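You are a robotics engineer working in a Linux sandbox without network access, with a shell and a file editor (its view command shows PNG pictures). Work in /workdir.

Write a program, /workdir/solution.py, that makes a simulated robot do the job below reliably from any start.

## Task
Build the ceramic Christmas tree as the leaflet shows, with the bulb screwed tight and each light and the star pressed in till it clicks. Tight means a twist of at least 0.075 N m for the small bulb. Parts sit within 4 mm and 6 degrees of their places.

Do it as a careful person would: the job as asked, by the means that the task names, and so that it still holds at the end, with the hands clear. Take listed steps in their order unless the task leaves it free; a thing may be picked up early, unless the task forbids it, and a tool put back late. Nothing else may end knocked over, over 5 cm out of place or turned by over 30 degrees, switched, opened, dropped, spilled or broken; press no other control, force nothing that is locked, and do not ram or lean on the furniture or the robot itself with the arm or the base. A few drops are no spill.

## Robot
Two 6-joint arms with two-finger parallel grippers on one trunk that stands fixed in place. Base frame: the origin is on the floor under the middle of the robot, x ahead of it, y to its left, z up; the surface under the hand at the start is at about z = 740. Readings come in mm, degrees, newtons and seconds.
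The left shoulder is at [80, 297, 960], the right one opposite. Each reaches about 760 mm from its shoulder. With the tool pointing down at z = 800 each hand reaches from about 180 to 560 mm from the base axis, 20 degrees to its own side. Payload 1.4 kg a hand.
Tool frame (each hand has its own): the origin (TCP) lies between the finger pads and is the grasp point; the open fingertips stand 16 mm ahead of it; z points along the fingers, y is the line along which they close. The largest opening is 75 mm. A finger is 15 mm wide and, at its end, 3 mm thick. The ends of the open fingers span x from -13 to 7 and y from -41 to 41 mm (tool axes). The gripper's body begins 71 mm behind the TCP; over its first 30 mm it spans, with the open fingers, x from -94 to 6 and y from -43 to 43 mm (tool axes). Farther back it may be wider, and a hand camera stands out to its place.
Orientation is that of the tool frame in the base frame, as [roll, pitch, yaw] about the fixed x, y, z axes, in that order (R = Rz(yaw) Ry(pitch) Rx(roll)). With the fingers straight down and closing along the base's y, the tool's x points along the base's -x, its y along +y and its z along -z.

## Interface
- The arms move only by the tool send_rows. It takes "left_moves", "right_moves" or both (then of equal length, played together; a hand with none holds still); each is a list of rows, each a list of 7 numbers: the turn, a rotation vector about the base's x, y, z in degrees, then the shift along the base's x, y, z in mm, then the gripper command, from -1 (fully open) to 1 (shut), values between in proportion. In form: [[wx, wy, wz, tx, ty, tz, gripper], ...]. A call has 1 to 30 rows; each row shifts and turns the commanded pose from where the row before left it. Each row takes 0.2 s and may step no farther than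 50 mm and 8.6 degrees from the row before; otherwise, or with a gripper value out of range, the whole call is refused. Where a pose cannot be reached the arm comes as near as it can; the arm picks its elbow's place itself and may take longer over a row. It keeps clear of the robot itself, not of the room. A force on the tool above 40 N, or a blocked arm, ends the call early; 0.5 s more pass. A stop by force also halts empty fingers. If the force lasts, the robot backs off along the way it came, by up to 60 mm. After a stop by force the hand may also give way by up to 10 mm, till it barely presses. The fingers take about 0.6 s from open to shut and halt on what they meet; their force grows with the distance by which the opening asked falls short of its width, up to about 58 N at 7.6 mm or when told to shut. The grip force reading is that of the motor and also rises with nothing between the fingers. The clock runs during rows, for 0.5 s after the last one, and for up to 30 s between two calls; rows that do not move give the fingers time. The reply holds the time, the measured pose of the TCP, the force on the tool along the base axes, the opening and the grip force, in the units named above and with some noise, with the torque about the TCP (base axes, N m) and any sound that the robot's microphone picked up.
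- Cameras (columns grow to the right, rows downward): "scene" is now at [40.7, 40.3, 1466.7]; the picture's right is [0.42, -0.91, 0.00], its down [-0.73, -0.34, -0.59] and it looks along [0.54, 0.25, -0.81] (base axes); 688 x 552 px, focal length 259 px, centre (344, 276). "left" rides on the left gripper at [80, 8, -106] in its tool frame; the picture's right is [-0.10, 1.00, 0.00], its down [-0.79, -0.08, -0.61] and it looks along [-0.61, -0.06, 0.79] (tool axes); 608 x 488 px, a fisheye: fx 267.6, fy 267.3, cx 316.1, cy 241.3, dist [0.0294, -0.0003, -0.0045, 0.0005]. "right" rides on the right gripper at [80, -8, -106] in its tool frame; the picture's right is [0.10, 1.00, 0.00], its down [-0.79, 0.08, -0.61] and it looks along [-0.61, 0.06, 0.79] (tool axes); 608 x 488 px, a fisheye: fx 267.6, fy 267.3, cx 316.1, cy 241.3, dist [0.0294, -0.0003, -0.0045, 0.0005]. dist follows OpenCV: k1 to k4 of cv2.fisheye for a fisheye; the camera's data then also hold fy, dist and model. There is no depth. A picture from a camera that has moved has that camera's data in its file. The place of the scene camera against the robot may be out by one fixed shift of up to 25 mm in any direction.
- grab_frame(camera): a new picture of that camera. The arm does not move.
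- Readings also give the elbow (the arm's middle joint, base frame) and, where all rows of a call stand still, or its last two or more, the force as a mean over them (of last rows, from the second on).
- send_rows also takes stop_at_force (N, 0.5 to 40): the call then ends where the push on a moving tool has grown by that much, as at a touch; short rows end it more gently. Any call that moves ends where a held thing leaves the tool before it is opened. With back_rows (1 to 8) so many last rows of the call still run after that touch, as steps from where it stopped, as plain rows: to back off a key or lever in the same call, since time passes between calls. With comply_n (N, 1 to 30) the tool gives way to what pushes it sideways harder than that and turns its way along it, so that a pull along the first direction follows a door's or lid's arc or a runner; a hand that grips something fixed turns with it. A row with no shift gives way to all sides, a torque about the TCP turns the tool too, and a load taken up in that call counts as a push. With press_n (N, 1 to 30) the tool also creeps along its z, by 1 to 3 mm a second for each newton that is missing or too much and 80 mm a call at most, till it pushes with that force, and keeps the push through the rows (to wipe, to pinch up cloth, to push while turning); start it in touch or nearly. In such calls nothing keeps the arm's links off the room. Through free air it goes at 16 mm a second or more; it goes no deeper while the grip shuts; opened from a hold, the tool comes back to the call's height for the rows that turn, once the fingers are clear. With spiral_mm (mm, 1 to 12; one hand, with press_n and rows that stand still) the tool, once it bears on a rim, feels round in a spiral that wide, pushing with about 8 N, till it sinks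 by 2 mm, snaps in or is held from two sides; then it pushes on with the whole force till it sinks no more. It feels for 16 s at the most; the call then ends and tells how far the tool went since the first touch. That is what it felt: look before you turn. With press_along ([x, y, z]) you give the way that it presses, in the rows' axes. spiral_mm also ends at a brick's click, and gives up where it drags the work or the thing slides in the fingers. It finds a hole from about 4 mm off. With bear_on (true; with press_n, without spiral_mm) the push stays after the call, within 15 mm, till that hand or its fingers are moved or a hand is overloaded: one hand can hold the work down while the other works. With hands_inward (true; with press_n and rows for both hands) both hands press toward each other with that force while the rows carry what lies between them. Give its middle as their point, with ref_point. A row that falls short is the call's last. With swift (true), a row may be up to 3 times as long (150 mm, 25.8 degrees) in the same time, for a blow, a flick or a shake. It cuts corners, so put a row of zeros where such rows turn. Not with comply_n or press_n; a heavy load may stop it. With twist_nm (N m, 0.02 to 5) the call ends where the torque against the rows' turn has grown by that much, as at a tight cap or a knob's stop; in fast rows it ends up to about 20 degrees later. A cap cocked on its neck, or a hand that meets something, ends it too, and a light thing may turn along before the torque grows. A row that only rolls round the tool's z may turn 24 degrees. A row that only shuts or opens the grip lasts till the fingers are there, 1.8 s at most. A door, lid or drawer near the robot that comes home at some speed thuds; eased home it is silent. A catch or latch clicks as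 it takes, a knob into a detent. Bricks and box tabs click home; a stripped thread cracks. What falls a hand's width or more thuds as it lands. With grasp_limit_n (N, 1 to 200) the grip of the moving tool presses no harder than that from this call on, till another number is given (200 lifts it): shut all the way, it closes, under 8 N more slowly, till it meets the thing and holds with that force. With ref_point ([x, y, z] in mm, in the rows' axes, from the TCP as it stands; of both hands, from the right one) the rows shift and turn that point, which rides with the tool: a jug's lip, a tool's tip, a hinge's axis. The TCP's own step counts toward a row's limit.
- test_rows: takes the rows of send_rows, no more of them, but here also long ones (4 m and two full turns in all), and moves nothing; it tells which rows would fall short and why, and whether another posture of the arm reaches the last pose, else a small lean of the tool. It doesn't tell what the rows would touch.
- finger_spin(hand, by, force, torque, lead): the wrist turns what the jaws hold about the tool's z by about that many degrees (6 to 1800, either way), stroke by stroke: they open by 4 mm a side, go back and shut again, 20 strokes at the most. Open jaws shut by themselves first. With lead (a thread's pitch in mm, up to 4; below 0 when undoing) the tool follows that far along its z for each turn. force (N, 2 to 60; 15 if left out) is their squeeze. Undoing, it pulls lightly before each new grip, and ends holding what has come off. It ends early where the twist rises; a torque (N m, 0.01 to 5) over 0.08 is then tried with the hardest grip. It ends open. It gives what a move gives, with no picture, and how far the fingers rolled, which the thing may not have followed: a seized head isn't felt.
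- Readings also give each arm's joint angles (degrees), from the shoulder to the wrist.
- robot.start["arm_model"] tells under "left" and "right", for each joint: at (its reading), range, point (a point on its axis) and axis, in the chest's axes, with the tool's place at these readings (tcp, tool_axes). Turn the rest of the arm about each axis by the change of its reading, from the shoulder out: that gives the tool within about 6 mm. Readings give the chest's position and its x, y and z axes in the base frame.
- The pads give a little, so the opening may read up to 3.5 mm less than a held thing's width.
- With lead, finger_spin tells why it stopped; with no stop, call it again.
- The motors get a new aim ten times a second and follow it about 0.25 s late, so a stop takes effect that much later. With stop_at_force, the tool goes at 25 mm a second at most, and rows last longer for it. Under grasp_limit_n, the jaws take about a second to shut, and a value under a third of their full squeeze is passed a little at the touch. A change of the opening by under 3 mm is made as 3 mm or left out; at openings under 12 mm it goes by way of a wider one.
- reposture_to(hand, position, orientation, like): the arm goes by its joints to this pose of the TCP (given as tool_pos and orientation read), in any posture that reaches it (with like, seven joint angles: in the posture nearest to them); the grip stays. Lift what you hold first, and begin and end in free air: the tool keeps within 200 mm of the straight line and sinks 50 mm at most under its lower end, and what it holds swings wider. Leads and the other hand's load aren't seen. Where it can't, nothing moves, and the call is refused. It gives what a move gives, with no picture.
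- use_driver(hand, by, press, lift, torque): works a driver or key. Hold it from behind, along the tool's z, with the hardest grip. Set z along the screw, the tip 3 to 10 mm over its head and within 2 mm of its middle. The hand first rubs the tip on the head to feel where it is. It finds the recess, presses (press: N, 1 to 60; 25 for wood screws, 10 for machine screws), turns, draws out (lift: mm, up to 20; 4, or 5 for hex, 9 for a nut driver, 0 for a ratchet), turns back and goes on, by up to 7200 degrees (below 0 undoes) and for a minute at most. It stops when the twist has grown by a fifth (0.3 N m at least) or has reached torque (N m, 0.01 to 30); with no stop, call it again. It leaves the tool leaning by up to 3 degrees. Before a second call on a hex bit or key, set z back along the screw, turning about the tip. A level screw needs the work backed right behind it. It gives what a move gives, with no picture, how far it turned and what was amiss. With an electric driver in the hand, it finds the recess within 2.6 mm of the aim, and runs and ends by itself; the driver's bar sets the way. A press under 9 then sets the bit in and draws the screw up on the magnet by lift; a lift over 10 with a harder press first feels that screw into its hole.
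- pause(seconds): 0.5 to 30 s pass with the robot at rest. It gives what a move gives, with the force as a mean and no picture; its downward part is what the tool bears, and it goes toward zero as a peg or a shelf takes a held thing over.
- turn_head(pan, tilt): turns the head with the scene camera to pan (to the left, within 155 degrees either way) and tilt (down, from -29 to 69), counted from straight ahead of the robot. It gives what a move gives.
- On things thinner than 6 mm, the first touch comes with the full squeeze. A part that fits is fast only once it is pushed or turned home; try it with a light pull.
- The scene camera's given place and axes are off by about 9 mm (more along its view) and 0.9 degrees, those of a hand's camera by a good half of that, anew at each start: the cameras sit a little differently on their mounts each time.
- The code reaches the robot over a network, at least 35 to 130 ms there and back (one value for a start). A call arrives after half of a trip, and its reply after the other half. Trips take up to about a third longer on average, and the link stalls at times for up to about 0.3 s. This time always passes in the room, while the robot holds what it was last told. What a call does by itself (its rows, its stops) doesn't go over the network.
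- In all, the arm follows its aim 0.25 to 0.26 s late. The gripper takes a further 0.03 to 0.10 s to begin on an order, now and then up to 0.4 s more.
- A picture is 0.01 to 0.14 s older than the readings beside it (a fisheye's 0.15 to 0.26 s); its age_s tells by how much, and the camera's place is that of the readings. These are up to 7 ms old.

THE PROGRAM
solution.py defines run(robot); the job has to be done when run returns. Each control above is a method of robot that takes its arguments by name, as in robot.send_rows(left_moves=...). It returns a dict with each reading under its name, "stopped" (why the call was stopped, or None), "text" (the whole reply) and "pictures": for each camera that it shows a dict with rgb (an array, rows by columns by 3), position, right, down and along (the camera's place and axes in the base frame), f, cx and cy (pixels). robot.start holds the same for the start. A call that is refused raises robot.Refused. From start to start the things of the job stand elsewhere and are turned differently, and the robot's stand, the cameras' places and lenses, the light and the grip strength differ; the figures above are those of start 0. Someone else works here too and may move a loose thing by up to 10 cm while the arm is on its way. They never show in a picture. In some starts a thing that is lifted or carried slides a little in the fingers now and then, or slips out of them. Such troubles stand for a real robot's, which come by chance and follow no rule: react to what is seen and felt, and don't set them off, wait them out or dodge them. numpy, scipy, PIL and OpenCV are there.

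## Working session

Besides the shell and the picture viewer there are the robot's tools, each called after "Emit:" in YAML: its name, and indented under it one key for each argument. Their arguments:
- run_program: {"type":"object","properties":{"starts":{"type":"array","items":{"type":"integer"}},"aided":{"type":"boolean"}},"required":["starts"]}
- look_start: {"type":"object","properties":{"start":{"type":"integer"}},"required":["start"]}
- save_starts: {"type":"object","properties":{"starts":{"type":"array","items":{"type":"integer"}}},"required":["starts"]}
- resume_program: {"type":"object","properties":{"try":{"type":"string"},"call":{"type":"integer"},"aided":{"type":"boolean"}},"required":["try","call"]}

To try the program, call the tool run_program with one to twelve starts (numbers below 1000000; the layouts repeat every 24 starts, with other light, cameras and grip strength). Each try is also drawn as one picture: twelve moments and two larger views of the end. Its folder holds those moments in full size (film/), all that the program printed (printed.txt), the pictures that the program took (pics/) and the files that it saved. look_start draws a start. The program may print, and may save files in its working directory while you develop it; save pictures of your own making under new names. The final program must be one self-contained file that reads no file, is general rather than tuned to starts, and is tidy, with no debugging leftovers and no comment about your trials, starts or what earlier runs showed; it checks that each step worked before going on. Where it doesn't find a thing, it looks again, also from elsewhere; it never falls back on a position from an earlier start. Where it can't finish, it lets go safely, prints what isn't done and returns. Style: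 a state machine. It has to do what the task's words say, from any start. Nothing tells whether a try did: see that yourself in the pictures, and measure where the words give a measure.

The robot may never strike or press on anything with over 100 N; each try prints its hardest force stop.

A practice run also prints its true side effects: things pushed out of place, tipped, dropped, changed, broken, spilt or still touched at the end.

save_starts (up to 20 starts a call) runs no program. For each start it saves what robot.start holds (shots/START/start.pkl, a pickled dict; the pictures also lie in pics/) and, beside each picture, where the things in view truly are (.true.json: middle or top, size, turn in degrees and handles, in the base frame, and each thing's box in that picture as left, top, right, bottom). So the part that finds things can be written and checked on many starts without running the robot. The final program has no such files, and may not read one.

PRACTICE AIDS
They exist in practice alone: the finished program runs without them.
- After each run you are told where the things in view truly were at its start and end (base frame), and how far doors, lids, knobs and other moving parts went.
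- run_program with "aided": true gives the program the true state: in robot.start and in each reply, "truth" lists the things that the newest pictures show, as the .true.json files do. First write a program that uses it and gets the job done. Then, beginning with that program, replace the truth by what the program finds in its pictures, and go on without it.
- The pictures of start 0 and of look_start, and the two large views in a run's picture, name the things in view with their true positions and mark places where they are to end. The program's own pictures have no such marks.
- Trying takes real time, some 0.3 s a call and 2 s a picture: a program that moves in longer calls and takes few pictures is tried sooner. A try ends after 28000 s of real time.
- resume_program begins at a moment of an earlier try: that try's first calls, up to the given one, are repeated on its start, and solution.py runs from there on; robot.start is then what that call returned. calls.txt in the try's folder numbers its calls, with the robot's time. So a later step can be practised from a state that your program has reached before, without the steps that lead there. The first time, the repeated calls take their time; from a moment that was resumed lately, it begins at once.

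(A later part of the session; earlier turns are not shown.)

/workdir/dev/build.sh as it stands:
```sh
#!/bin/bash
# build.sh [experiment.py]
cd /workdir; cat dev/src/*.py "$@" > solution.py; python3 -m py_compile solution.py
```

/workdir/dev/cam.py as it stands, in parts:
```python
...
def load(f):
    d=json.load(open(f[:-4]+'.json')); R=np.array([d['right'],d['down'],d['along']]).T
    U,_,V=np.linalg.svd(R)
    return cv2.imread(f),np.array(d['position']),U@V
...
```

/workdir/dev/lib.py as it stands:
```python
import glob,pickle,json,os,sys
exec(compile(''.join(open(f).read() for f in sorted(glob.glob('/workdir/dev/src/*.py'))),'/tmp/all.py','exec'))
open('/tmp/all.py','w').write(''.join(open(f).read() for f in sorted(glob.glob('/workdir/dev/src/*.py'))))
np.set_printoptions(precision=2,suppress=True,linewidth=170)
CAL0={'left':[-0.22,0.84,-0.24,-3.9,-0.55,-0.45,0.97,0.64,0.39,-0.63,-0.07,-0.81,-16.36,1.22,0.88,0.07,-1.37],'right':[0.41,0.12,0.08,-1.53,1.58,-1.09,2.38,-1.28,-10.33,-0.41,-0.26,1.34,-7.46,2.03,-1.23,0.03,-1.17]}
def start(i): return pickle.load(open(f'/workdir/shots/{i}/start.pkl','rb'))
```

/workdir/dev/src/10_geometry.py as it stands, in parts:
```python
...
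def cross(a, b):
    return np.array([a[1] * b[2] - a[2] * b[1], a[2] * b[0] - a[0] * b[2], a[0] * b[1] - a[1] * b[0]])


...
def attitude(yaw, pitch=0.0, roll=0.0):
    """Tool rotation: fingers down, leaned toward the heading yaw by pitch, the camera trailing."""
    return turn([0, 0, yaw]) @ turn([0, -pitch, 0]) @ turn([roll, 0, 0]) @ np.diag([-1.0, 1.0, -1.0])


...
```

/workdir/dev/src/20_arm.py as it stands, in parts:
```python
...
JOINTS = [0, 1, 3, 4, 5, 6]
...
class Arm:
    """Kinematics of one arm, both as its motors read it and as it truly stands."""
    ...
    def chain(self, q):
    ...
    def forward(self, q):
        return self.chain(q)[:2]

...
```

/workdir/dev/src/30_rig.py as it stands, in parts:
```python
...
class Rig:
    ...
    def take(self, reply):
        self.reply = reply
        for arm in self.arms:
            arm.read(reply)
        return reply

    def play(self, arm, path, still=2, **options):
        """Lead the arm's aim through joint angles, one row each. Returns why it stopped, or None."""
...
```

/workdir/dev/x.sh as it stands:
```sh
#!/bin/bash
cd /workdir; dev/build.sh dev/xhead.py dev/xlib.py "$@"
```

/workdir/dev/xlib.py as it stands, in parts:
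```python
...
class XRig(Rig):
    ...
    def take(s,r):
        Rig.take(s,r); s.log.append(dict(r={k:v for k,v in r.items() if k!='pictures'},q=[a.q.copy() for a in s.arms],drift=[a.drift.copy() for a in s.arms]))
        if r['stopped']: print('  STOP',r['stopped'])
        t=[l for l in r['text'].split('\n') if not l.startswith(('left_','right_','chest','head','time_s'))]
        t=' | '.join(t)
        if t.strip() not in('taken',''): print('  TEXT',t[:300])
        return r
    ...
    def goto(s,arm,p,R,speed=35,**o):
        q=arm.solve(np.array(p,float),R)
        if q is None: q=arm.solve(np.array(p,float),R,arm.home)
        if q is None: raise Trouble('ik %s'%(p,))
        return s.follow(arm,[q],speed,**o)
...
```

View /workdir/runs/008_start0/film.png

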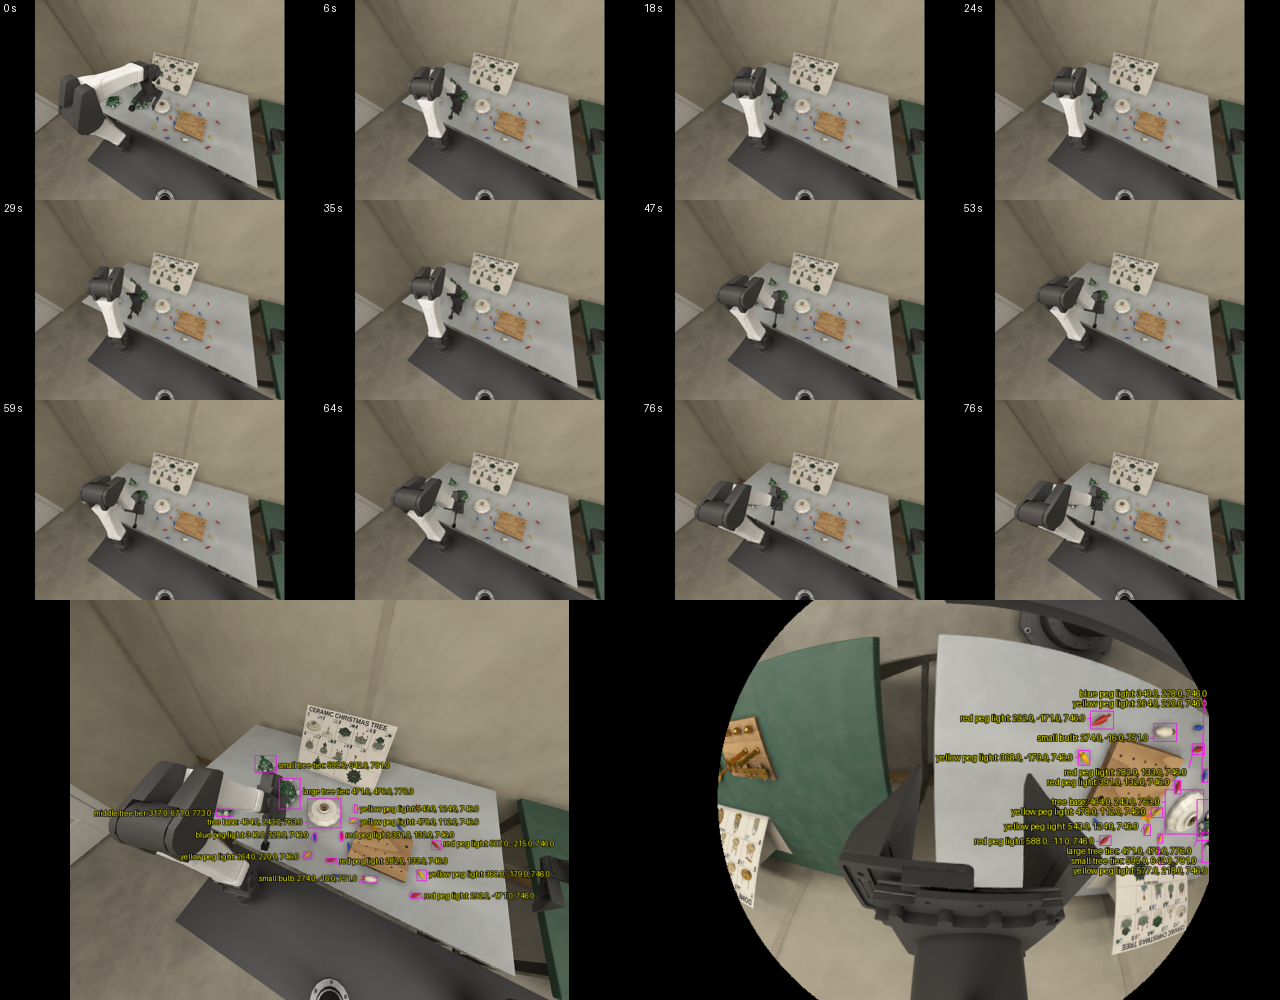

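```bash
cd /workdir/dev && cat > /tmp/a.py <<'E'
import sys; sys.path.insert(0,'/workdir/dev')
from lib import *
l=pickle.load(open('/workdir/runs/008_start0/log.pkl','rb'))
A=Arm('left',start(0))
prev=None
for i,e in enumerate(l):
    if 'aim' not in e: continue
    q=e['q'][0]; at,R,P,ax=A.chain(q); F=np.array(e['r'].get('left_mean force',e['r']['left_ft_force'])); T=np.array(e['r']['left_wrist_torque'])
    tau=np.cross(ax,at-P)@F/1000+ax@T
    print(i+1,'dq',q-(prev if prev is not None else q),'lag',e['aim'][0]-q,'tau',tau,'T',T); prev=q
E
python3 /tmp/a.py | cut -c1-200 | head -42
```

```text
1 dq [0. 0. 0. 0. 0. 0.] lag [-0.02 -0.01  0.01 -0.01 -0.1  -0.12] tau [-0.1  -0.04  0.01  0.01  0.07  0.05] T [ 0.04 -0.04  0.06]
2 dq [-24.57  14.03  11.61 -21.04   0.54  -3.98] lag [-0.03  0.26 -0.01 -0.3   0.21 -0.46] tau [-0.06 -0.07 -0.02  0.05  0.08 -0.03] T [ 0.03  0.01 -0.02]
3 dq [ -0.17  12.18   7.19 -19.2   -0.53   0.33] lag [ 0.11  0.39 -0.28 -0.27 -0.44  0.43] tau [ 0.06 -0.03 -0.01  0.05 -0.01 -0.04] T [-0.01  0.04 -0.04]
4 dq [-0.09  1.32 -1.22 -0.2  -0.    0.11] lag [ 0.06  0.46 -0.44 -0.08 -0.44  0.31] tau [ 0.08  0.06  0.34  0.26 -0.01  0.  ] T [ 0.03  0.02 -0.01]
5 dq [-0.13 -0.01  0.47 -0.07 -0.12 -0.04] lag [ 0.13 -0.01  0.12 -0.01 -0.32  0.35] tau [ 0.09 -0.09 -0.21 -0.1  -0.06  0.03] T [0.   0.03 0.01]
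6 dq [-0.04 -0.06  0.36 -0.09  0.08  0.06] lag [ 0.16 -0.09 -0.11  0.09 -0.4   0.29] tau [ 0.05 -0.15 -0.6  -0.43 -0.05 -0.  ] T [-0.02 -0.03 -0.01]
7 dq [ 0.16 -0.1  -0.47 -0.04 -0.05 -0.14] lag [ 0.2  -0.17 -0.27  0.13 -0.35  0.43] tau [-0.06  0.21  0.13  0.    0.05  0.  ] T [0.   0.04 0.01]
8 dq [ 0.02  0.03 -0.01 -0.01 -0.    0.02] lag [ 0.17  0.15 -0.18 -0.29 -0.35  0.4 ] tau [-0.05  0.08  0.02 -0.02  0.01 -0.01] T [-0.02  0.01  0.  ]
9 dq [ 0.05  0.15 -0.07 -0.28  0.01  0.06] lag [ 0.12  0.34 -0.04 -0.43 -0.35  0.34] tau [-0.04 -0.07  0.13  0.17  0.06 -0.02] T [ 0.02  0.03 -0.01]
10 dq [ 0.06  0.38  0.   -0.49  0.01 -0.04] lag [ 0.06  0.31  0.03 -0.36 -0.36  0.38] tau [ 0.01 -0.19 -0.12  0.01  0.01 -0.01] T [ 0.01  0.   -0.01]
11 dq [ 0.02  0.29  0.07 -0.36 -0.    0.02] lag [ 0.04  0.37  0.03 -0.42 -0.36  0.36] tau [-0.03 -0.17 -0.13  0.    0.04 -0.03] T [ 0.01  0.01 -0.02]
12 dq [-0.09  0.48  0.12 -0.5  -0.01  0.01] lag [ 0.12  0.25 -0.03 -0.34 -0.35  0.35] tau [ 0.01  0.01  0.2   0.17  0.01 -0.01] T [ 0.01  0.01 -0.01]
13 dq [ 0.06  0.27  0.01 -0.18 -0.   -0.04] lag [ 0.06  0.34  0.02 -0.59 -0.35  0.39] tau [-0.18 -0.83 -0.2   0.34  0.11 -0.01] T [0.01 0.   0.02]
14 dq [ 0.    0.1  -0.04  0.04 -0.01  0.  ] lag [ 0.06  0.6   0.12 -1.04 -0.35  0.38] tau [-0.33 -2.5  -1.01  0.74  0.16 -0.07] T [-0.06  0.03  0.  ]
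15 dq [ 0.01  0.02  0.04 -0.06 -0.    0.01] lag [ 0.04  0.95  0.13 -1.4  -0.34  0.37] tau [-0.17 -3.91 -1.92  0.82  0.1  -0.04] T [0.   0.01 0.  ]
16 dq [ 0.    0.33 -0.31  0.28  0.08  0.  ] lag [ 0.04  0.98  0.48 -2.1  -0.43  0.37] tau [-0.19 -5.57 -2.78  0.95  0.15 -0.07] T [ 0.09 -0.2  -0.03]
17 dq [-0.04  0.22 -0.14  0.42 -0.03  0.06] lag [ 0.08  1.13  0.67 -2.93 -0.39  0.31] tau [-0.18 -6.95 -3.33  1.3   0.15 -0.06] T [ 0.14 -0.29 -0.02]
18 dq [-0.02 -2.33  0.22  0.81 -0.02 -0.02] lag [ 0.12 -0.12 -0.16  0.45 -0.37  0.35] tau [-0.04 -0.03 -0.37 -0.33  0.03  0.02] T [ 0.03 -0.04  0.02]
19 dq [ 0.08 -2.13  0.48  3.87  0.53 -0.53] lag [ 0.22 -0.3   0.19  0.15  0.52 -0.51] tau [-0.05  0.03 -0.16 -0.15 -0.03  0.01] T [-0.05  0.    0.02]
20 dq [ 0.24  3.19  0.82 -5.1  -0.06  0.14] lag [0. 0. 0. 0. 0. 0.] tau [-0.06 -0.53 -0.6  -0.19  0.04 -0.03] T [-0.01 -0.03 -0.02]
21 dq [-0.04 -0.04  0.06 -0.13 -0.09 -0.04] lag [ 0.04  0.04 -0.06  0.13  0.09  0.04] tau [-0.09 -0.13 -0.25 -0.12  0.07 -0.03] T [ 0.    0.01 -0.01]
22 dq [-0.13 -2.89 -0.24  2.03 -0.04 -0.02] lag [ 0.07  0.29 -0.34  1.19  0.02  0.03] tau [-0.01 -0.05 -0.35 -0.25  0.    0.  ] T [-0.01  0.02  0.  ]
23 dq [-0.09  1.64 -0.62 -0.4   0.12  0.61] lag [ 0.18  0.43 -0.22  0.28  0.48  0.12] tau [ 0.04  0.06  0.38  0.28 -0.06  0.01] T [-0.02 -0.02  0.01]
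24 dq [ 0.14  1.77  0.24 -1.6   0.06  0.14] lag [ 0.04 -1.33 -0.46  1.87  0.42 -0.02] tau [ 0.04 -3.73 -2.01  0.52 -0.03 -0.04] T [ 0.02 -0.17 -0.03]
25 dq [0. 0. 0. 0. 0. 0.] lag [ 0.04 -1.33 -0.46  1.87  0.42 -0.02] tau [-0.08 -4.39 -2.5   0.5   0.08 -0.05] T [ 0.06 -0.18 -0.02]
26 dq [-0.08 -1.86 -0.01  1.07 -0.05  0.03] lag [ 0.07 -0.73 -0.56  2.13 -0.04 -0.09] tau [ 0.02  0.11 -0.01 -0.07  0.01 -0.05] T [-0.01  0.   -0.05]
27 dq [ 0.06 -8.58 -2.93 11.97 -0.59 -0.54] lag [ 0.18 -0.58 -0.74  2.09 -0.5  -1.21] tau [ 0.04  0.15  0.1  -0.02 -0.04  0.01] T [-0.02  0.01  0.  ]
28 dq [  5.53 -24.75  22.55 -27.87   4.34   3.97] lag [ 0.12 -0.71 -0.84  1.75  0.57  0.16] tau [ 0.06 -0.06 -0.2  -0.1  -0.02  0.  ] T [0.01 0.03 0.  ]
29 dq [ -0.25  20.2    7.09 -27.29  -0.09   0.23] lag [ 0.07 -1.34 -0.37  2.    0.69  0.13] tau [ 0.07 -0.18 -0.1  -0.01 -0.01 -0.03] T [ 0.02  0.03 -0.03]
30 dq [-0.17  0.34  0.   -0.34 -0.03 -0.07] lag [ 0.19 -1.47 -0.2   1.79  0.72  0.2 ] tau [-0.07 -0.16 -0.05  0.01  0.01  0.  ] T [-0.04  0.01  0.  ]
31 dq [ 0.23 -0.29  0.38 -0.28  0.08  0.11] lag [ 0.23 -1.76 -0.21  1.73  0.64  0.09] tau [-0.09  0.15 -0.01 -0.    0.06 -0.02] T [0.   0.05 0.  ]
32 dq [ 0.02  0.03  0.38 -0.82  0.    0.08] lag [ 0.23 -1.31 -0.43  2.27  0.63  0.01] tau [ 0.06 -0.19 -0.18 -0.07 -0.02 -0.07] T [ 0.    0.   -0.08]
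33 dq [ 0.04 -0.1   0.39 -1.    0.01 -0.01] lag [ 0.17 -1.64 -0.59  2.45  0.62  0.01] tau [ 0.02  0.   -0.28 -0.15 -0.05  0.02] T [-0.04  0.01  0.  ]
34 dq [-0.    0.1   0.09 -0.58  0.1   0.06] lag [ 0.17 -1.17 -0.61  2.38  0.53 -0.05] tau [-0.04 -0.32 -0.31 -0.12  0.04 -0.02] T [ 0.    0.02 -0.01]
35 dq [-0.08  0.61 -0.04 -0.48 -0.05 -0.07] lag [ 0.25 -1.21 -0.5   2.22  0.58  0.02] tau [ 0.02 -0.19 -0.06 -0.01 -0.03  0.04] T [-0.02  0.    0.03]
36 dq [ 0.09  0.6   0.16 -0.85  0.05  0.07] lag [ 0.16 -1.24 -0.59  2.43  0.52 -0.06] tau [ 0.02 -0.22 -0.24 -0.11 -0.   -0.02] T [ 0.    0.   -0.02]
37 dq [-0.06  0.46  0.23 -0.6  -0.08 -0.13] lag [ 0.22 -1.12 -0.76  2.38  0.61  0.08] tau [-0.06 -0.62  0.01  0.09  0.07 -0.06] T [-0.01  0.05 -0.04]
38 dq [ 0.07  0.33 -0.1  -0.12  0.07 -0.02] lag [ 0.14 -0.86 -0.6   1.86  0.53  0.09] tau [ 0.16 -4.13  0.7   0.79  0.07 -0.04] T [-0.01  0.01  0.01]
39 dq [-0.07  0.28  0.02  0.02  0.12  0.14] lag [ 0.21 -0.55 -0.58  1.2   0.41 -0.05] tau [ 0.22 -5.6   0.55  0.87  0.07 -0.05] T [-0.04  0.03  0.  ]
40 dq [-0.17 -0.54  1.   -1.78 -0.02 -0.06] lag [0. 0. 0. 0. 0. 0.] tau [ 0.23 -6.25  0.25  0.6   0.1  -0.01] T [-0.01  0.01  0.05]
41 dq [ 0.53 -2.53 -2.5   7.6   0.3   0.02] lag [-0.14 -0.95  0.54 -0.76  0.14  0.  ] tau [-0.03  0.24  0.22  0.08 -0.01 -0.04] T [-0.03 -0.01 -0.05]
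42 dq [-0.24 -2.45 -0.09  3.22 -0.15 -0.08] lag [-0.31 -1.21  0.94 -1.07 -0.65 -0.62] tau [-0.07  0.1   0.02 -0.03  0.03  0.05] T [ 0.01 -0.03  0.05]
```

```bash
cd /workdir && python3 /tmp/a.py | cut -c1-140 | tail -8; tail -3 runs/008_start0/calls.txt | cut -c1-900
cat > dev/ex/e2.py <<'E'
def experiment(x,L,R):
    x.goto(L,[400,200,900],attitude(-15,25))
    rng=np.random.default_rng(0)
    def step(dq):
        x.play(L,[L.aim+dq],still=0); x.play(L,[],still=1); x.play(L,[],still=3)
    for j in range(5):
        for s in (1.5,0.2,0.2,0.1,0.1,-0.2,-0.2,-0.2,-0.2,-0.2,-0.2,-0.2,0.5,0.5):
            step(np.eye(6)[j]*s*(0.5 if j==0 else 1))
E
dev/x.sh dev/ex/e2.py
```

```text
43 dq [ 0.02  4.39  0.73 -5.03 -0.05 -0.07] lag [0. 0. 0. 0. 0. 0.] tau [ 0.27 -1.46  0.25  0.35 -0.11 -0.02] T [-0.01 -0.03 -0.04]
44 dq [-0.01 -0.01  0.02 -0.01 -0.   -0.  ] lag [ 0.01  0.01 -0.02  0.01  0.    0.  ] tau [ 0.1  -1.36  0.22  0.34 -0.01  0.04] T [0.   0.  
45 dq [ 0.01 -3.86 -0.48  4.24  0.02  0.01] lag [ 0.07 -0.32 -0.17  0.63  0.01 -0.02] tau [ 0.01  0.12  0.04 -0.01 -0.01  0.02] T [ 0.   -0.
46 dq [ 0.04  2.6   0.48 -3.3  -0.1  -0.06] lag [-0.18  0.02  0.03 -0.56 -0.65  0.03] tau [ 0.06 -0.16 -0.07  0.02 -0.   -0.06] T [ 0.01  0.
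47 dq [ 0.04  1.11  0.09 -0.77  0.17  0.07] lag [0. 0. 0. 0. 0. 0.] tau [-0.18 -1.83 -0.18  0.14  0.2  -0.03] T [ 0.03 -0.06  0.03]
48 dq [-0.01 -0.5   0.22 -0.04 -0.06 -0.02] lag [ 0.01  0.5  -0.22  0.04  0.06  0.02] tau [ 0.05 -0.03 -0.31 -0.18 -0.03 -0.01] T [ 0.    0.
49 dq [ 0.05 -4.21 -0.47  4.78 -0.03 -0.04] lag [ 0.03  0.03 -0.21  0.13  0.01  0.03] tau [-0.03  0.25  0.18  0.06  0.02  0.03] T [0.02 0.01
50 dq [-0.23 -9.36 -3.99 13.04 -0.14  0.23] lag [-0.03 -0.11  0.02 -0.28 -0.55  0.45] tau [ 0.03  0.08 -0.04 -0.08 -0.04  0.07] T [-0.01 -0.
48 72.8 s send_rows
49 74.2 s send_rows
50 76.0 s send_rows
```

Emit:
run_program:
  starts: [0]

```text
start 0: the program ran to its end; ended at 200 s after 211 calls; force stops 0; side effects: none; picture: runs/009_start0/film.png
truly, at the start (base frame, mm): tree base middle [464.0, 243.0, 763.0], turned -87.0 degrees; large tree tier middle [435.0, 441.0, 776.0], turned -180.0 degrees; middle tree tier middle [317.0, 671.0, 773.0], turned 151.0 degrees; small tree tier middle [595.0, 642.0, 781.0], turned -55.0 degrees; small bulb middle [274.0, -16.0, 751.0], turned -138.0 degrees; red peg light middle [292.0, -171.0, 746.0], turned -46.0 degrees; red peg light middle [588.0, -11.0, 746.0], turned -21.0 degrees; red peg light middle [282.0, 133.0, 746.0], turned -61.0 degrees; red peg light middle [391.0, 132.0, 746.0], turned -155.0 degrees; red peg light middle [507.0, -215.0, 746.0], turned 58.0 degrees; yellow peg light middle [264.0, 220.0, 746.0], turned -22.0 degrees; yellow peg light middle [577.0, 218.0, 746.0], turned -156.0 degrees; yellow peg light middle [478.0, 112.0, 746.0], turned 149.0 degrees; yellow peg light middle [368.0, -179.0, 746.0], turned 52.0 degrees; yellow peg light middle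 [543.0, 124.0, 746.0], turned -164.0 degrees; blue peg light middle [340.0, 228.0, 746.0], turned -150.0 degrees
truly, at the end (base frame, mm): tree base middle [464.0, 243.0, 763.0], turned -87.0 degrees; large tree tier middle [435.0, 441.0, 776.0], turned -180.0 degrees; middle tree tier middle [317.0, 671.0, 773.0], turned 151.0 degrees; small tree tier middle [595.0, 642.0, 781.0], turned -55.0 degrees; small bulb middle [274.0, -16.0, 751.0], turned -138.0 degrees; red peg light middle [292.0, -171.0, 746.0], turned -46.0 degrees; red peg light middle [588.0, -11.0, 746.0], turned -21.0 degrees; red peg light middle [282.0, 133.0, 746.0], turned -61.0 degrees; red peg light middle [391.0, 132.0, 746.0], turned -155.0 degrees; red peg light middle [507.0, -215.0, 746.0], turned 58.0 degrees; yellow peg light middle [264.0, 220.0, 746.0], turned -22.0 degrees; yellow peg light middle [577.0, 218.0, 746.0], turned -156.0 degrees; yellow peg light middle [478.0, 112.0, 746.0], turned 149.0 degrees; yellow peg light middle [368.0, -179.0, 746.0], turned 52.0 degrees; yellow peg light middle [543.0, 124.0, 746.0], turned -164.0 degrees; blue peg light middle [340.0, 228.0, 746.0], turned -150.0 degrees
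120.0, -120.0]
  TEXT left joints allow a turn about the tool's z of: [120.0, -120.0]
  TEXT left joints allow a turn about the tool's z of: [120.0, -120.0]
  TEXT left joints allow a turn about the tool's z of: [120.0, -120.0]
  TEXT left joints allow a turn about the tool's z of: [120.0, -120.0]
  TEXT left joints allow a turn about the tool's z of: [120.0, -120.0]
  TEXT left joints allow a turn about the tool's z of: [120.0, -120.0]
  TEXT left joints allow a turn about the tool's z of: [120.0, -120.0]
  TEXT left joints allow a turn about the tool's z of: [120.0, -120.0]
  TEXT left joints allow a turn about the tool's z of: [120.0, -120.0]
  TEXT left joints allow a turn about the tool's z of: [120.0, -120.0]
  TEXT left joints allow a turn about the tool's z of: [120.0, -120.0]
  TEXT left joints allow a turn about the tool's z of: [120.0, -120.0]
  TEXT left joints allow a turn about the tool's z of: [120.0, -120.0]
  TEXT left joints allow a turn about the tool's z of: [120.0, -120.0]
  TEXT left joints allow a turn about the tool's z of: [120.0, -120.0]
  TEXT left joints allow a turn about the tool's z of: [120.0, -120.0]
  TEXT left joints allow a turn about the tool's z of: [120.0, -120.0]
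  TEXT left joints allow a turn about the tool's z of: [120.0, -120.0]
  TEXT left joints allow a turn about the tool's z of: [120.0, -120.0]
  TEXT left joints allow a turn about the tool's z of: [120.0, -120.0]
  TEXT left joints allow a turn about the tool's z of: [120.0, -120.0]
  TEXT left joints allow a turn about the tool's z of: [120.0, -120.0]
  TEXT left joints allow a turn about the tool's z of: [120.0, -120.0]
  TEXT left joints allow a turn about the tool's z of: [120.0, -120.0]
  TEXT left joints allow a turn about the tool's z of: [120.0, -120.0]
  TEXT left joints allow a turn about the tool's z of: [120.0, -120.0]
  TEXT left joints allow a turn about the tool's z of: [120.0, -120.0]
  TEXT left joints allow a turn about the tool's z of: [120.0, -120.0]
  TEXT left joints allow a turn about the tool's z of: [120.0, -120.0]
  TEXT left joints allow a turn about the tool's z of: [120.0, -120.0]
  TEXT left joints allow a turn about the tool's z of: [120.0, -120.0]
  TEXT left joints allow a turn about the tool's z of: [120.0, -120.0]
  TEXT left joints allow a turn about the tool's z of: [120.0, -120.0]
  TEXT left joints allow a turn about the tool's z of: [120.0, -120.0]
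  TEXT left joints allow a turn about the tool's z of: [120.0, -120.0]
```

```bash
cd /workdir && sed -i "s/'chest','head','time_s'))\]/'chest','head','time_s','left joints','right joints','stopped in','stops so far'))]/" dev/xlib.py && cat > /tmp/a.py <<'E'
import sys; sys.path.insert(0,'/workdir/dev')
from lib import *
l=pickle.load(open('/workdir/runs/009_start0/log.pkl','rb'))
A=Arm('left',start(0))
l=l[1:]
for j in range(5):
  print('joint',j)
  for k in range(14):
    E=l[(j*14+k)*3:(j*14+k)*3+3]
    aim=E[0]['aim'][0]; pa=A.forward(aim)[0]; at,R,P,ax=A.chain(aim); d=np.radians(np.cross(ax[j],at-P[j]))
    print('aim %.2f'%aim[j],'lag(pos)',np.array([(pa-e['r']['left_tool_pos'])@d/(d@d) for e in E]),'lag(ik)',np.array([aim[j]-e['q'][0][j] for e in E]),'read',[e['r']['left_joint angles'][JOINTS[j]] for e in E],'all',aim-E[2]['q'][0])
E
python3 /tmp/a.py | cut -c1-200
```

```text
joint 0
aim 16.80 lag(pos) [-0.1  -0.17 -0.17] lag(ik) [0.18 0.06 0.06] read [16.6, 16.7, 16.7] all [ 0.06  0.08  0.   -0.26  0.32 -0.68]
aim 16.90 lag(pos) [-0.25 -0.29 -0.24] lag(ik) [-0.01 -0.05 -0.  ] read [16.9, 16.9, 16.9] all [-0.   -0.1   0.32 -0.4   0.37 -0.55]
aim 17.00 lag(pos) [-0.14 -0.13 -0.13] lag(ik) [0.1  0.11 0.11] read [16.9, 16.9, 16.9] all [ 0.11 -0.05  0.27 -0.29  0.37 -0.54]
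aim 17.05 lag(pos) [-0.24 -0.24 -0.26] lag(ik) [-0.05 -0.05 -0.07] read [17.1, 17.1, 17.1] all [-0.07 -0.15  0.29 -0.32  0.23 -0.66]
aim 17.10 lag(pos) [-0.21 -0.21 -0.21] lag(ik) [-0.02 -0.02 -0.02] read [17.1, 17.1, 17.1] all [-0.02 -0.15  0.29 -0.32  0.23 -0.66]
aim 17.00 lag(pos) [-0.31 -0.31 -0.31] lag(ik) [-0.12 -0.12 -0.12] read [17.1, 17.1, 17.1] all [-0.12 -0.15  0.29 -0.32  0.23 -0.66]
aim 16.90 lag(pos) [-0.2  -0.2  -0.19] lag(ik) [-0. -0.  0.] read [16.9, 16.9, 16.9] all [ 0.   -0.18  0.39 -0.4   0.27 -0.55]
aim 16.80 lag(pos) [-0.29 -0.29 -0.29] lag(ik) [-0.1 -0.1 -0.1] read [16.9, 16.9, 16.9] all [-0.1  -0.09  0.29 -0.28  0.27 -0.55]
aim 16.70 lag(pos) [-0.2  -0.18 -0.17] lag(ik) [-0.04 -0.02 -0.  ] read [16.7, 16.7, 16.7] all [-0.   -0.16  0.3  -0.32  0.28 -0.27]
aim 16.60 lag(pos) [-0.24 -0.16 -0.16] lag(ik) [-0.08 -0.   -0.01] read [16.7, 16.6, 16.6] all [-0.01 -0.04 -0.27 -0.07  0.24 -0.37]
aim 16.50 lag(pos) [-0.26 -0.23 -0.24] lag(ik) [-0.11 -0.07 -0.08] read [16.6, 16.6, 16.6] all [-0.08 -0.01 -0.31 -0.06  0.25 -0.34]
aim 16.40 lag(pos) [-0.2  -0.19 -0.18] lag(ik) [-0.04 -0.03 -0.02] read [16.5, 16.5, 16.4] all [-0.02 -0.07 -0.01 -0.2   0.27 -0.29]
aim 16.65 lag(pos) [-0.11 -0.1  -0.1 ] lag(ik) [0.05 0.06 0.06] read [16.6, 16.6, 16.6] all [ 0.06 -0.09  0.02 -0.11  0.25 -0.35]
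aim 16.90 lag(pos) [-0.07 -0.08 -0.08] lag(ik) [0.09 0.09 0.09] read [16.8, 16.8, 16.8] all [ 0.09 -0.02 -0.19 -0.07  0.27 -0.28]
joint 1
aim 13.14 lag(pos) [ 0.08 -0.01 -0.01] lag(ik) [0.31 0.19 0.19] read [12.8, 12.9, 13.0] all [ 0.05  0.19 -0.17 -0.1   0.19 -0.32]
aim 13.34 lag(pos) [0.07 0.06 0.04] lag(ik) [0.42 0.46 0.47] read [12.9, 12.9, 13.0] all [ 0.1   0.47 -0.46  0.11  0.17 -0.37]
aim 13.54 lag(pos) [0.1  0.08 0.08] lag(ik) [0.19 0.18 0.1 ] read [13.4, 13.4, 13.4] all [ 0.06  0.1   0.01 -0.09  0.2  -0.32]
aim 13.64 lag(pos) [0.18 0.18 0.17] lag(ik) [0.2 0.2 0.2] read [13.4, 13.4, 13.4] all [ 0.07  0.2  -0.02 -0.07  0.2  -0.3 ]
aim 13.74 lag(pos) [0.16 0.16 0.14] lag(ik) [0.24 0.24 0.25] read [13.5, 13.5, 13.5] all [-0.03  0.25 -0.11 -0.02  0.2  -0.31]
aim 13.54 lag(pos) [-0.04 -0.04 -0.02] lag(ik) [0.04 0.02 0.1 ] read [13.5, 13.5, 13.5] all [-0.03  0.1  -0.14  0.06  0.23 -0.22]
aim 13.34 lag(pos) [-0.17 -0.17 -0.17] lag(ik) [-0.12 -0.1  -0.08] read [13.4, 13.4, 13.4] all [-0.05 -0.08 -0.09 -0.01  0.19 -0.33]
aim 13.14 lag(pos) [-0.33 -0.31 -0.29] lag(ik) [-0.24 -0.25 -0.18] read [13.4, 13.4, 13.4] all [ 0.02 -0.18 -0.14  0.15  0.21 -0.26]
aim 12.94 lag(pos) [-0.36 -0.31 -0.31] lag(ik) [-0.33 -0.31 -0.31] read [13.4, 13.3, 13.3] all [-0.05 -0.31 -0.01  0.04  0.19 -0.32]
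aim 12.74 lag(pos) [-0.36 -0.22 -0.22] lag(ik) [-0.49 -0.38 -0.38] read [13.3, 13.1, 13.1] all [ 0.01 -0.38  0.15  0.06  0.2  -0.26]
aim 12.54 lag(pos) [-0.36 -0.34 -0.32] lag(ik) [-0.53 -0.55 -0.56] read [13.1, 13.1, 13.1] all [-0.02 -0.56  0.22  0.06  0.19 -0.29]
aim 12.34 lag(pos) [-0.27 -0.26 -0.24] lag(ik) [-0.45 -0.44 -0.43] read [12.8, 12.8, 12.8] all [ 0.07 -0.43  0.17  0.08  0.18 -0.3 ]
aim 12.84 lag(pos) [0.15 0.13 0.13] lag(ik) [ 0.    0.01 -0.07] read [12.9, 12.9, 12.9] all [ 0.01 -0.07  0.21 -0.02  0.2  -0.27]
aim 13.34 lag(pos) [0.24 0.2  0.2 ] lag(ik) [0.25 0.24 0.24] read [13.1, 13.1, 13.1] all [-0.06  0.24 -0.04  0.02  0.08 -0.34]
joint 2
aim 113.86 lag(pos) [0.26 0.25 0.25] lag(ik) [0.17 0.15 0.15] read [113.7, 113.7, 113.7] all [-0.13  0.16  0.15  0.01  0.15 -0.22]
aim 114.06 lag(pos) [0.16 0.15 0.14] lag(ik) [0.08 0.05 0.04] read [114.0, 114.0, 114.0] all [-0.04  0.13  0.04  0.05  0.15 -0.23]
aim 114.26 lag(pos) [0.19 0.19 0.19] lag(ik) [0.16 0.27 0.27] read [114.1, 114.1, 114.1] all [-0.16 -0.06  0.27 -0.09  0.02 -0.35]
aim 114.36 lag(pos) [0.23 0.22 0.21] lag(ik) [0.24 0.23 0.2 ] read [114.2, 114.2, 114.2] all [-0.19  0.01  0.2   0.    0.04 -0.27]
aim 114.46 lag(pos) [-0.05 -0.05 -0.05] lag(ik) [-0.14 -0.15 -0.15] read [114.5, 114.5, 114.5] all [-0.18  0.13 -0.15  0.04  0.05 -0.27]
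aim 114.26 lag(pos) [-0.11 -0.09 -0.08] lag(ik) [-0.15 -0.11 -0.09] read [114.4, 114.4, 114.3] all [-0.17  0.01 -0.09 -0.    0.05 -0.26]
aim 114.06 lag(pos) [0.09 0.14 0.15] lag(ik) [0.18 0.18 0.2 ] read [113.9, 113.9, 113.9] all [-0.11 -0.05  0.2  -0.04  0.03 -0.3 ]
aim 113.86 lag(pos) [-0.02 -0.    0.01] lag(ik) [0.05 0.09 0.  ] read [113.8, 113.8, 113.8] all [ 0.03 -0.02  0.    0.04  0.14 -0.26]
aim 113.66 lag(pos) [0.14 0.15 0.17] lag(ik) [0.17 0.2  0.24] read [113.4, 113.4, 113.4] all [-0.02 -0.11  0.24 -0.02  0.12 -0.3 ]
aim 113.46 lag(pos) [0.02 0.03 0.03] lag(ik) [0.03 0.06 0.06] read [113.3, 113.3, 113.3] all [ 0.03 -0.06  0.06  0.01  0.14 -0.25]
aim 113.26 lag(pos) [0.11 0.11 0.13] lag(ik) [0.23 0.25 0.18] read [113.0, 113.0, 113.0] all [ 0.05 -0.11  0.18  0.05  0.11 -0.33]
aim 113.06 lag(pos) [-0.05 -0.05 -0.05] lag(ik) [0.02 0.02 0.02] read [113.0, 113.0, 113.0] all [ 0.06 -0.12  0.02  0.02  0.11 -0.32]
aim 113.56 lag(pos) [0.06 0.06 0.04] lag(ik) [0.13 0.13 0.09] read [113.4, 113.5, 113.5] all [-0.09 -0.09  0.09  0.01  0.03 -0.28]
aim 114.06 lag(pos) [-0.11 -0.12 -0.14] lag(ik) [-0.13 -0.17 -0.2 ] read [114.1, 114.2, 114.2] all [-0.11  0.03 -0.2   0.08  0.03 -0.3 ]
joint 3
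aim 36.43 lag(pos) [0.5  0.25 0.27] lag(ik) [0.63 0.26 0.26] read [35.9, 36.1, 36.1] all [-0.04 -0.07  0.03  0.26  0.08 -0.24]
aim 36.63 lag(pos) [0.46 0.46 0.46] lag(ik) [0.46 0.44 0.44] read [36.1, 36.1, 36.1] all [-0.06 -0.05  0.03  0.44  0.07 -0.26]
aim 36.83 lag(pos) [0.36 0.33 0.33] lag(ik) [0.33 0.34 0.34] read [36.4, 36.5, 36.5] all [ 0.03 -0.02 -0.    0.34  0.07 -0.27]
aim 36.93 lag(pos) [0.45 0.45 0.45] lag(ik) [0.43 0.41 0.41] read [36.5, 36.5, 36.5] all [ 0.03 -0.03  0.04  0.41  0.07 -0.27]
aim 37.03 lag(pos) [0.57 0.58 0.58] lag(ik) [0.51 0.48 0.48] read [36.5, 36.5, 36.5] all [ 0.04 -0.04  0.07  0.48  0.08 -0.26]
aim 36.83 lag(pos) [0.38 0.38 0.41] lag(ik) [0.28 0.28 0.25] read [36.5, 36.5, 36.5] all [ 0.02 -0.06  0.12  0.25  0.07 -0.27]
aim 36.63 lag(pos) [0.42 0.42 0.44] lag(ik) [0.05 0.05 0.02] read [36.6, 36.6, 36.6] all [ 0.07 -0.12  0.32  0.02  0.06 -0.32]
aim 36.43 lag(pos) [0.26 0.24 0.24] lag(ik) [-0.1  -0.09 -0.22] read [36.6, 36.5, 36.5] all [ 0.06 -0.25  0.39 -0.22  0.05 -0.34]
aim 36.23 lag(pos) [0.02 0.02 0.02] lag(ik) [-0.42 -0.4  -0.4 ] read [36.5, 36.5, 36.5] all [ 0.05 -0.24  0.35 -0.4   0.05 -0.34]
aim 36.03 lag(pos) [-0.2  -0.2  -0.22] lag(ik) [-0.46 -0.46 -0.45] read [36.5, 36.5, 36.5] all [-0.03 -0.12  0.19 -0.45  0.08 -0.23]
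aim 35.83 lag(pos) [-0.48 -0.41 -0.41] lag(ik) [-0.47 -0.37 -0.37] read [36.3, 36.2, 36.2] all [ 0.12 -0.13  0.02 -0.37  0.07 -0.28]
aim 35.63 lag(pos) [-0.6  -0.57 -0.51] lag(ik) [-0.55 -0.58 -0.66] read [36.3, 36.3, 36.3] all [ 0.07 -0.19  0.16 -0.66  0.08 -0.23]
aim 36.13 lag(pos) [-0.31  0.03  0.06] lag(ik) [-0.16 -0.23 -0.1 ] read [36.2, 36.3, 36.3] all [ 0.1   0.02  0.1  -0.1   0.09 -0.2 ]
aim 36.63 lag(pos) [0.49 0.46 0.46] lag(ik) [0.43 0.44 0.44] read [36.3, 36.3, 36.3] all [-0.03  0.1  -0.02  0.44  0.08 -0.23]
joint 4
aim 92.48 lag(pos) [0.61 0.44 0.44] lag(ik) [0.71 0.39 0.39] read [91.7, 92.1, 92.1] all [-0.    0.07  0.09  0.13  0.39 -0.2 ]
aim 92.68 lag(pos) [0.64 0.64 0.69] lag(ik) [0.59 0.59 0.58] read [92.1, 92.1, 92.1] all [-0.03  0.04  0.13  0.12  0.58 -0.23]
aim 92.88 lag(pos) [0.53 0.5  0.49] lag(ik) [0.8  0.81 0.81] read [92.1, 92.1, 92.1] all [ 0.17  0.03  0.15  0.12  0.81 -0.13]
aim 92.98 lag(pos) [0.49 0.34 0.35] lag(ik) [0.38 0.32 0.32] read [92.6, 92.7, 92.7] all [-0.    0.08  0.02  0.19  0.32 -0.11]
aim 93.08 lag(pos) [0.45 0.46 0.46] lag(ik) [0.42 0.42 0.42] read [92.7, 92.7, 92.7] all [-0.01  0.01  0.09  0.09  0.42 -0.11]
aim 92.88 lag(pos) [0.24 0.24 0.25] lag(ik) [0.22 0.22 0.22] read [92.7, 92.7, 92.7] all [-0.    0.04  0.01  0.15  0.22 -0.11]
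aim 92.68 lag(pos) [-0.01  0.    0.  ] lag(ik) [-0.03 -0.03 -0.03] read [92.6, 92.6, 92.6] all [ 0.02  0.07 -0.07  0.19 -0.03 -0.28]
aim 92.48 lag(pos) [-0.   -0.    0.01] lag(ik) [-0.23 -0.23 -0.23] read [92.6, 92.6, 92.6] all [-0.08  0.12 -0.25  0.22 -0.23 -0.28]
aim 92.28 lag(pos) [-0.24 -0.24 -0.22] lag(ik) [-0.31 -0.31 -0.31] read [92.6, 92.6, 92.6] all [-0.02 -0.07  0.16  0.   -0.31 -0.22]
aim 92.08 lag(pos) [-0.42 -0.43 -0.44] lag(ik) [-0.51 -0.51 -0.51] read [92.6, 92.6, 92.6] all [-0.01 -0.01  0.1   0.1  -0.51 -0.21]
aim 91.88 lag(pos) [-0.38 -0.39 -0.39] lag(ik) [-0.6 -0.6 -0.6] read [92.5, 92.5, 92.5] all [-0.08 -0.02  0.27 -0.05 -0.6  -0.19]
aim 91.68 lag(pos) [-0.43 -0.48 -0.48] lag(ik) [-0.71 -0.5  -0.5 ] read [92.4, 92.2, 92.2] all [ 0.02 -0.05 -0.03 -0.02 -0.5  -0.19]
aim 92.18 lag(pos) [-0.05 -0.06 -0.06] lag(ik) [-0.1 -0.1 -0.1] read [92.3, 92.3, 92.3] all [ 0.01 -0.05  0.    0.04 -0.1  -0.2 ]
aim 92.68 lag(pos) [0.21 0.21 0.24] lag(ik) [0.31 0.31 0.31] read [92.4, 92.4, 92.4] all [ 0.05 -0.13  0.31 -0.09  0.31 -0.15]
```

```bash
cd /workdir && cat > /tmp/a.py <<'E'
import sys; sys.path.insert(0,'/workdir/dev')
from lib import *
l=pickle.load(open('/workdir/runs/009_start0/log.pkl','rb'))
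A=Arm('left',start(0))
l=l[1:]
for j in range(3):
  print('joint',j)
  for k in range(14):
    E=l[(j*14+k)*3:(j*14+k)*3+3]
    aim=E[0]['aim'][0]; pa,Ra=A.forward(aim); r=E[2]['r']
    print(pa,r['left_tool_pos'],np.array(r['left_tool_pos'])-pa,Rotation.from_matrix(Ra).as_euler('xyz',degrees=True),r['left_orientation'],r['left_elbow'])
E
python3 /tmp/a.py | cut -c1-200
```

```text
joint 0
[400.85 199.45 891.22] [399.6, 198.7, 891.5] [-1.25 -0.75  0.28] [179.32  21.08 164.02] [179.9, 20.9, 164.8] [130.0, 278.9, 1219.2]
[400.68 198.86 891.22] [400.3, 197.4, 891.9] [-0.38 -1.46  0.68] [179.32  21.08 163.92] [179.9, 20.9, 164.5] [130.0, 278.9, 1219.2]
[400.5  198.26 891.22] [400.5, 197.4, 892.0] [ 0.   -0.86  0.78] [179.32  21.08 163.82] [179.9, 21.0, 164.5] [129.9, 279.2, 1217.9]
[400.41 197.97 891.22] [400.1, 196.4, 891.5] [-0.31 -1.57  0.28] [179.32  21.08 163.77] [179.8, 20.9, 164.4] [131.2, 278.1, 1217.9]
[400.32 197.67 891.22] [400.1, 196.4, 891.5] [-0.22 -1.27  0.28] [179.32  21.08 163.72] [179.8, 20.9, 164.4] [131.2, 278.1, 1217.9]
[400.5  198.26 891.22] [400.1, 196.4, 891.5] [-0.4  -1.86  0.28] [179.32  21.08 163.82] [179.8, 20.9, 164.4] [131.2, 278.1, 1217.9]
[400.68 198.86 891.22] [400.7, 197.6, 891.8] [ 0.02 -1.26  0.58] [179.32  21.08 163.92] [179.8, 20.9, 164.5] [131.2, 278.1, 1217.9]
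[400.85 199.45 891.22] [400.7, 197.6, 891.9] [-0.15 -1.85  0.68] [179.32  21.08 164.02] [179.8, 21.0, 164.5] [131.2, 278.1, 1217.9]
[401.03 200.05 891.22] [400.9, 199.0, 891.5] [-0.13 -1.05  0.28] [179.32  21.08 164.12] [179.7, 20.9, 164.4] [130.9, 278.9, 1218.0]
[401.2  200.64 891.22] [399.1, 200.2, 889.6] [-2.1  -0.44 -1.62] [179.32  21.08 164.22] [179.7, 20.7, 164.6] [131.1, 279.1, 1218.9]
[401.37 201.24 891.22] [399.0, 200.4, 889.6] [-2.37 -0.84 -1.62] [179.32  21.08 164.32] [179.7, 20.7, 164.6] [129.8, 279.0, 1219.0]
[401.55 201.83 891.22] [400.3, 201.0, 890.6] [-1.25 -0.83 -0.62] [179.32  21.08 164.42] [179.7, 20.8, 164.7] [131.1, 278.8, 1218.1]
[401.11 200.35 891.22] [400.5, 199.9, 890.7] [-0.61 -0.45 -0.52] [179.32  21.08 164.17] [179.7, 20.9, 164.6] [131.1, 278.8, 1218.1]
[400.68 198.86 891.22] [399.2, 198.8, 890.1] [-1.48 -0.06 -1.12] [179.32  21.08 163.92] [179.7, 20.8, 164.3] [130.0, 278.9, 1219.1]
joint 1
[398.84 199.41 882.47] [397.6, 199.3, 882.7] [-1.24 -0.11  0.23] [179.3   19.58 163.91] [179.6, 19.5, 164.3] [136.1, 276.8, 1217.1]
[398.58 199.49 881.3 ] [397.0, 199.8, 881.9] [-1.58  0.31  0.6 ] [179.3   19.38 163.91] [179.6, 19.5, 164.4] [136.1, 276.8, 1217.1]
[398.32 199.57 880.14] [398.0, 199.2, 880.7] [-0.32 -0.37  0.56] [179.29  19.18 163.91] [179.6, 19.2, 164.3] [138.0, 275.8, 1217.2]
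[398.18 199.62 879.56] [398.0, 199.3, 880.6] [-0.18 -0.32  1.04] [179.29  19.08 163.9 ] [179.6, 19.2, 164.3] [138.0, 275.8, 1217.2]
[398.05 199.66 878.98] [397.4, 198.8, 879.9] [-0.65 -0.86  0.92] [179.29  18.98 163.9 ] [179.6, 19.1, 164.2] [138.0, 275.8, 1217.2]
[398.32 199.57 880.14] [397.6, 198.7, 880.1] [-0.72 -0.87 -0.04] [179.29  19.18 163.91] [179.6, 19.2, 164.1] [138.0, 275.8, 1217.2]
[398.58 199.49 881.3 ] [397.6, 198.6, 880.4] [-0.98 -0.89 -0.9 ] [179.3   19.38 163.91] [179.6, 19.2, 164.2] [138.0, 275.8, 1217.2]
[398.84 199.41 882.47] [398.2, 198.9, 880.8] [-0.64 -0.51 -1.67] [179.3   19.58 163.91] [179.6, 19.4, 164.2] [138.0, 275.8, 1217.2]
[399.1  199.34 883.63] [398.5, 198.4, 881.8] [-0.6  -0.94 -1.83] [179.3   19.78 163.91] [179.6, 19.5, 164.2] [136.9, 276.1, 1217.2]
[399.35 199.26 884.8 ] [399.7, 198.4, 883.3] [ 0.35 -0.86 -1.5 ] [179.31  19.98 163.91] [179.6, 19.8, 164.2] [136.2, 276.9, 1217.1]
[399.6  199.18 885.96] [400.1, 198.1, 883.8] [ 0.5  -1.08 -2.16] [179.31  20.18 163.91] [179.6, 19.9, 164.2] [136.2, 276.9, 1217.1]
[399.85 199.11 887.13] [400.5, 198.6, 885.5] [ 0.65 -0.51 -1.63] [179.31  20.38 163.91] [179.6, 20.2, 164.3] [135.0, 276.9, 1217.1]
[399.23 199.3  884.21] [400.0, 198.3, 884.8] [ 0.77 -1.    0.59] [179.3   19.88 163.91] [179.6, 20.0, 164.2] [135.9, 277.0, 1217.1]
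[398.58 199.49 881.3 ] [398.5, 198.6, 882.5] [-0.08 -0.89  1.2 ] [179.3   19.38 163.91] [179.5, 19.6, 164.2] [137.0, 277.0, 1217.2]
joint 2
[390.09 202.08 874.29] [390.8, 200.4, 875.9] [ 0.71 -1.68  1.61] [179.27  17.88 163.9 ] [179.5, 18.2, 164.0] [136.9, 275.8, 1217.0]
[388.94 202.42 873.37] [389.3, 201.4, 874.3] [ 0.36 -1.02  0.93] [179.27  17.68 163.9 ] [179.5, 17.9, 164.1] [137.1, 277.0, 1217.0]
[387.79 202.77 872.46] [388.5, 201.2, 873.3] [ 0.71 -1.57  0.84] [179.27  17.48 163.9 ] [179.4, 17.6, 164.1] [137.9, 275.9, 1217.0]
[387.22 202.95 872.01] [388.0, 201.2, 873.0] [ 0.78 -1.75  0.99] [179.27  17.38 163.9 ] [179.4, 17.6, 164.0] [136.9, 275.9, 1217.1]
[386.64 203.12 871.55] [385.7, 201.9, 871.6] [-0.94 -1.22  0.05] [179.27  17.28 163.9 ] [179.4, 17.3, 164.0] [136.9, 275.9, 1217.1]
[387.79 202.77 872.46] [386.9, 201.6, 872.1] [-0.89 -1.17 -0.36] [179.27  17.48 163.9 ] [179.4, 17.4, 164.0] [136.9, 275.9, 1217.1]
[388.94 202.42 873.37] [389.6, 201.2, 874.0] [ 0.66 -1.22  0.63] [179.27  17.68 163.9 ] [179.4, 17.8, 164.1] [137.9, 275.9, 1217.0]
[390.09 202.08 874.29] [390.1, 201.6, 874.2] [ 0.01 -0.48 -0.09] [179.27  17.88 163.9 ] [179.5, 17.9, 164.2] [137.9, 275.9, 1217.0]
[391.23 201.73 875.21] [392.2, 200.7, 875.7] [ 0.97 -1.03  0.49] [179.28  18.08 163.9 ] [179.5, 18.2, 164.2] [137.9, 275.9, 1217.0]
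[392.37 201.38 876.14] [392.6, 200.9, 876.1] [ 0.23 -0.48 -0.04] [179.28  18.28 163.9 ] [179.5, 18.3, 164.2] [137.9, 275.9, 1217.0]
[393.51 201.04 877.07] [394.5, 200.5, 877.3] [ 0.99 -0.54  0.23] [179.28  18.48 163.9 ] [179.5, 18.6, 164.3] [137.9, 275.9, 1217.0]
[394.64 200.69 878.  ] [394.6, 200.5, 877.4] [-0.04 -0.19 -0.6 ] [179.29  18.68 163.9 ] [179.5, 18.6, 164.3] [137.9, 275.9, 1217.0]
[391.8  201.55 875.67] [392.0, 200.6, 875.6] [ 0.2  -0.95 -0.07] [179.28  18.18 163.9 ] [179.4, 18.2, 164.1] [137.9, 275.9, 1217.0]
[388.94 202.42 873.37] [387.9, 201.7, 872.7] [-1.04 -0.72 -0.67] [179.27  17.68 163.9 ] [179.4, 17.6, 164.1] [137.1, 276.0, 1217.0]
```

```bash
cd /workdir && cat > dev/ex/e3.py <<'E'
def experiment(x,L,R):
    x.goto(L,[400,200,900],attitude(-15,25))
    def go(tag,rows,n,alt=False,**k):
        out=[]
        p0=np.array(x.reply['left_tool_pos'])
        for i in range(n):
            s=(-1)**i if alt else 1
            x.take(x.robot.send_rows(left_moves=[[0,0,0,*[s*v for v in r],-1] for r in rows]+[[0]*6+[-1]],**k))
            out.append(np.array(x.reply['left_tool_pos'])-p0)
        print(tag); print(np.round(np.array(out).T,1))
    go('tiny alt',[[0.01,0,0]],16,True)
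    go('y .01',[[0,0.01,0]],10)
    go('x .3',[[0.3,0,0]],20)
    go('x -.3',[[-0.3,0,0]],20)
    go('y .3',[[0,0.3,0]],20)
    go('z -.3',[[0,0,-0.3]],20)
    go('z alt 5',[[0,0,5]],16,True)
    go('z alt 5 slow',[[0,0,1]]*5,16,True)
    go('z alt 5 sf',[[0,0,1]]*5,16,True,stop_at_force=10)
E
dev/x.sh dev/ex/e3.py
```

```text
(no output)
```

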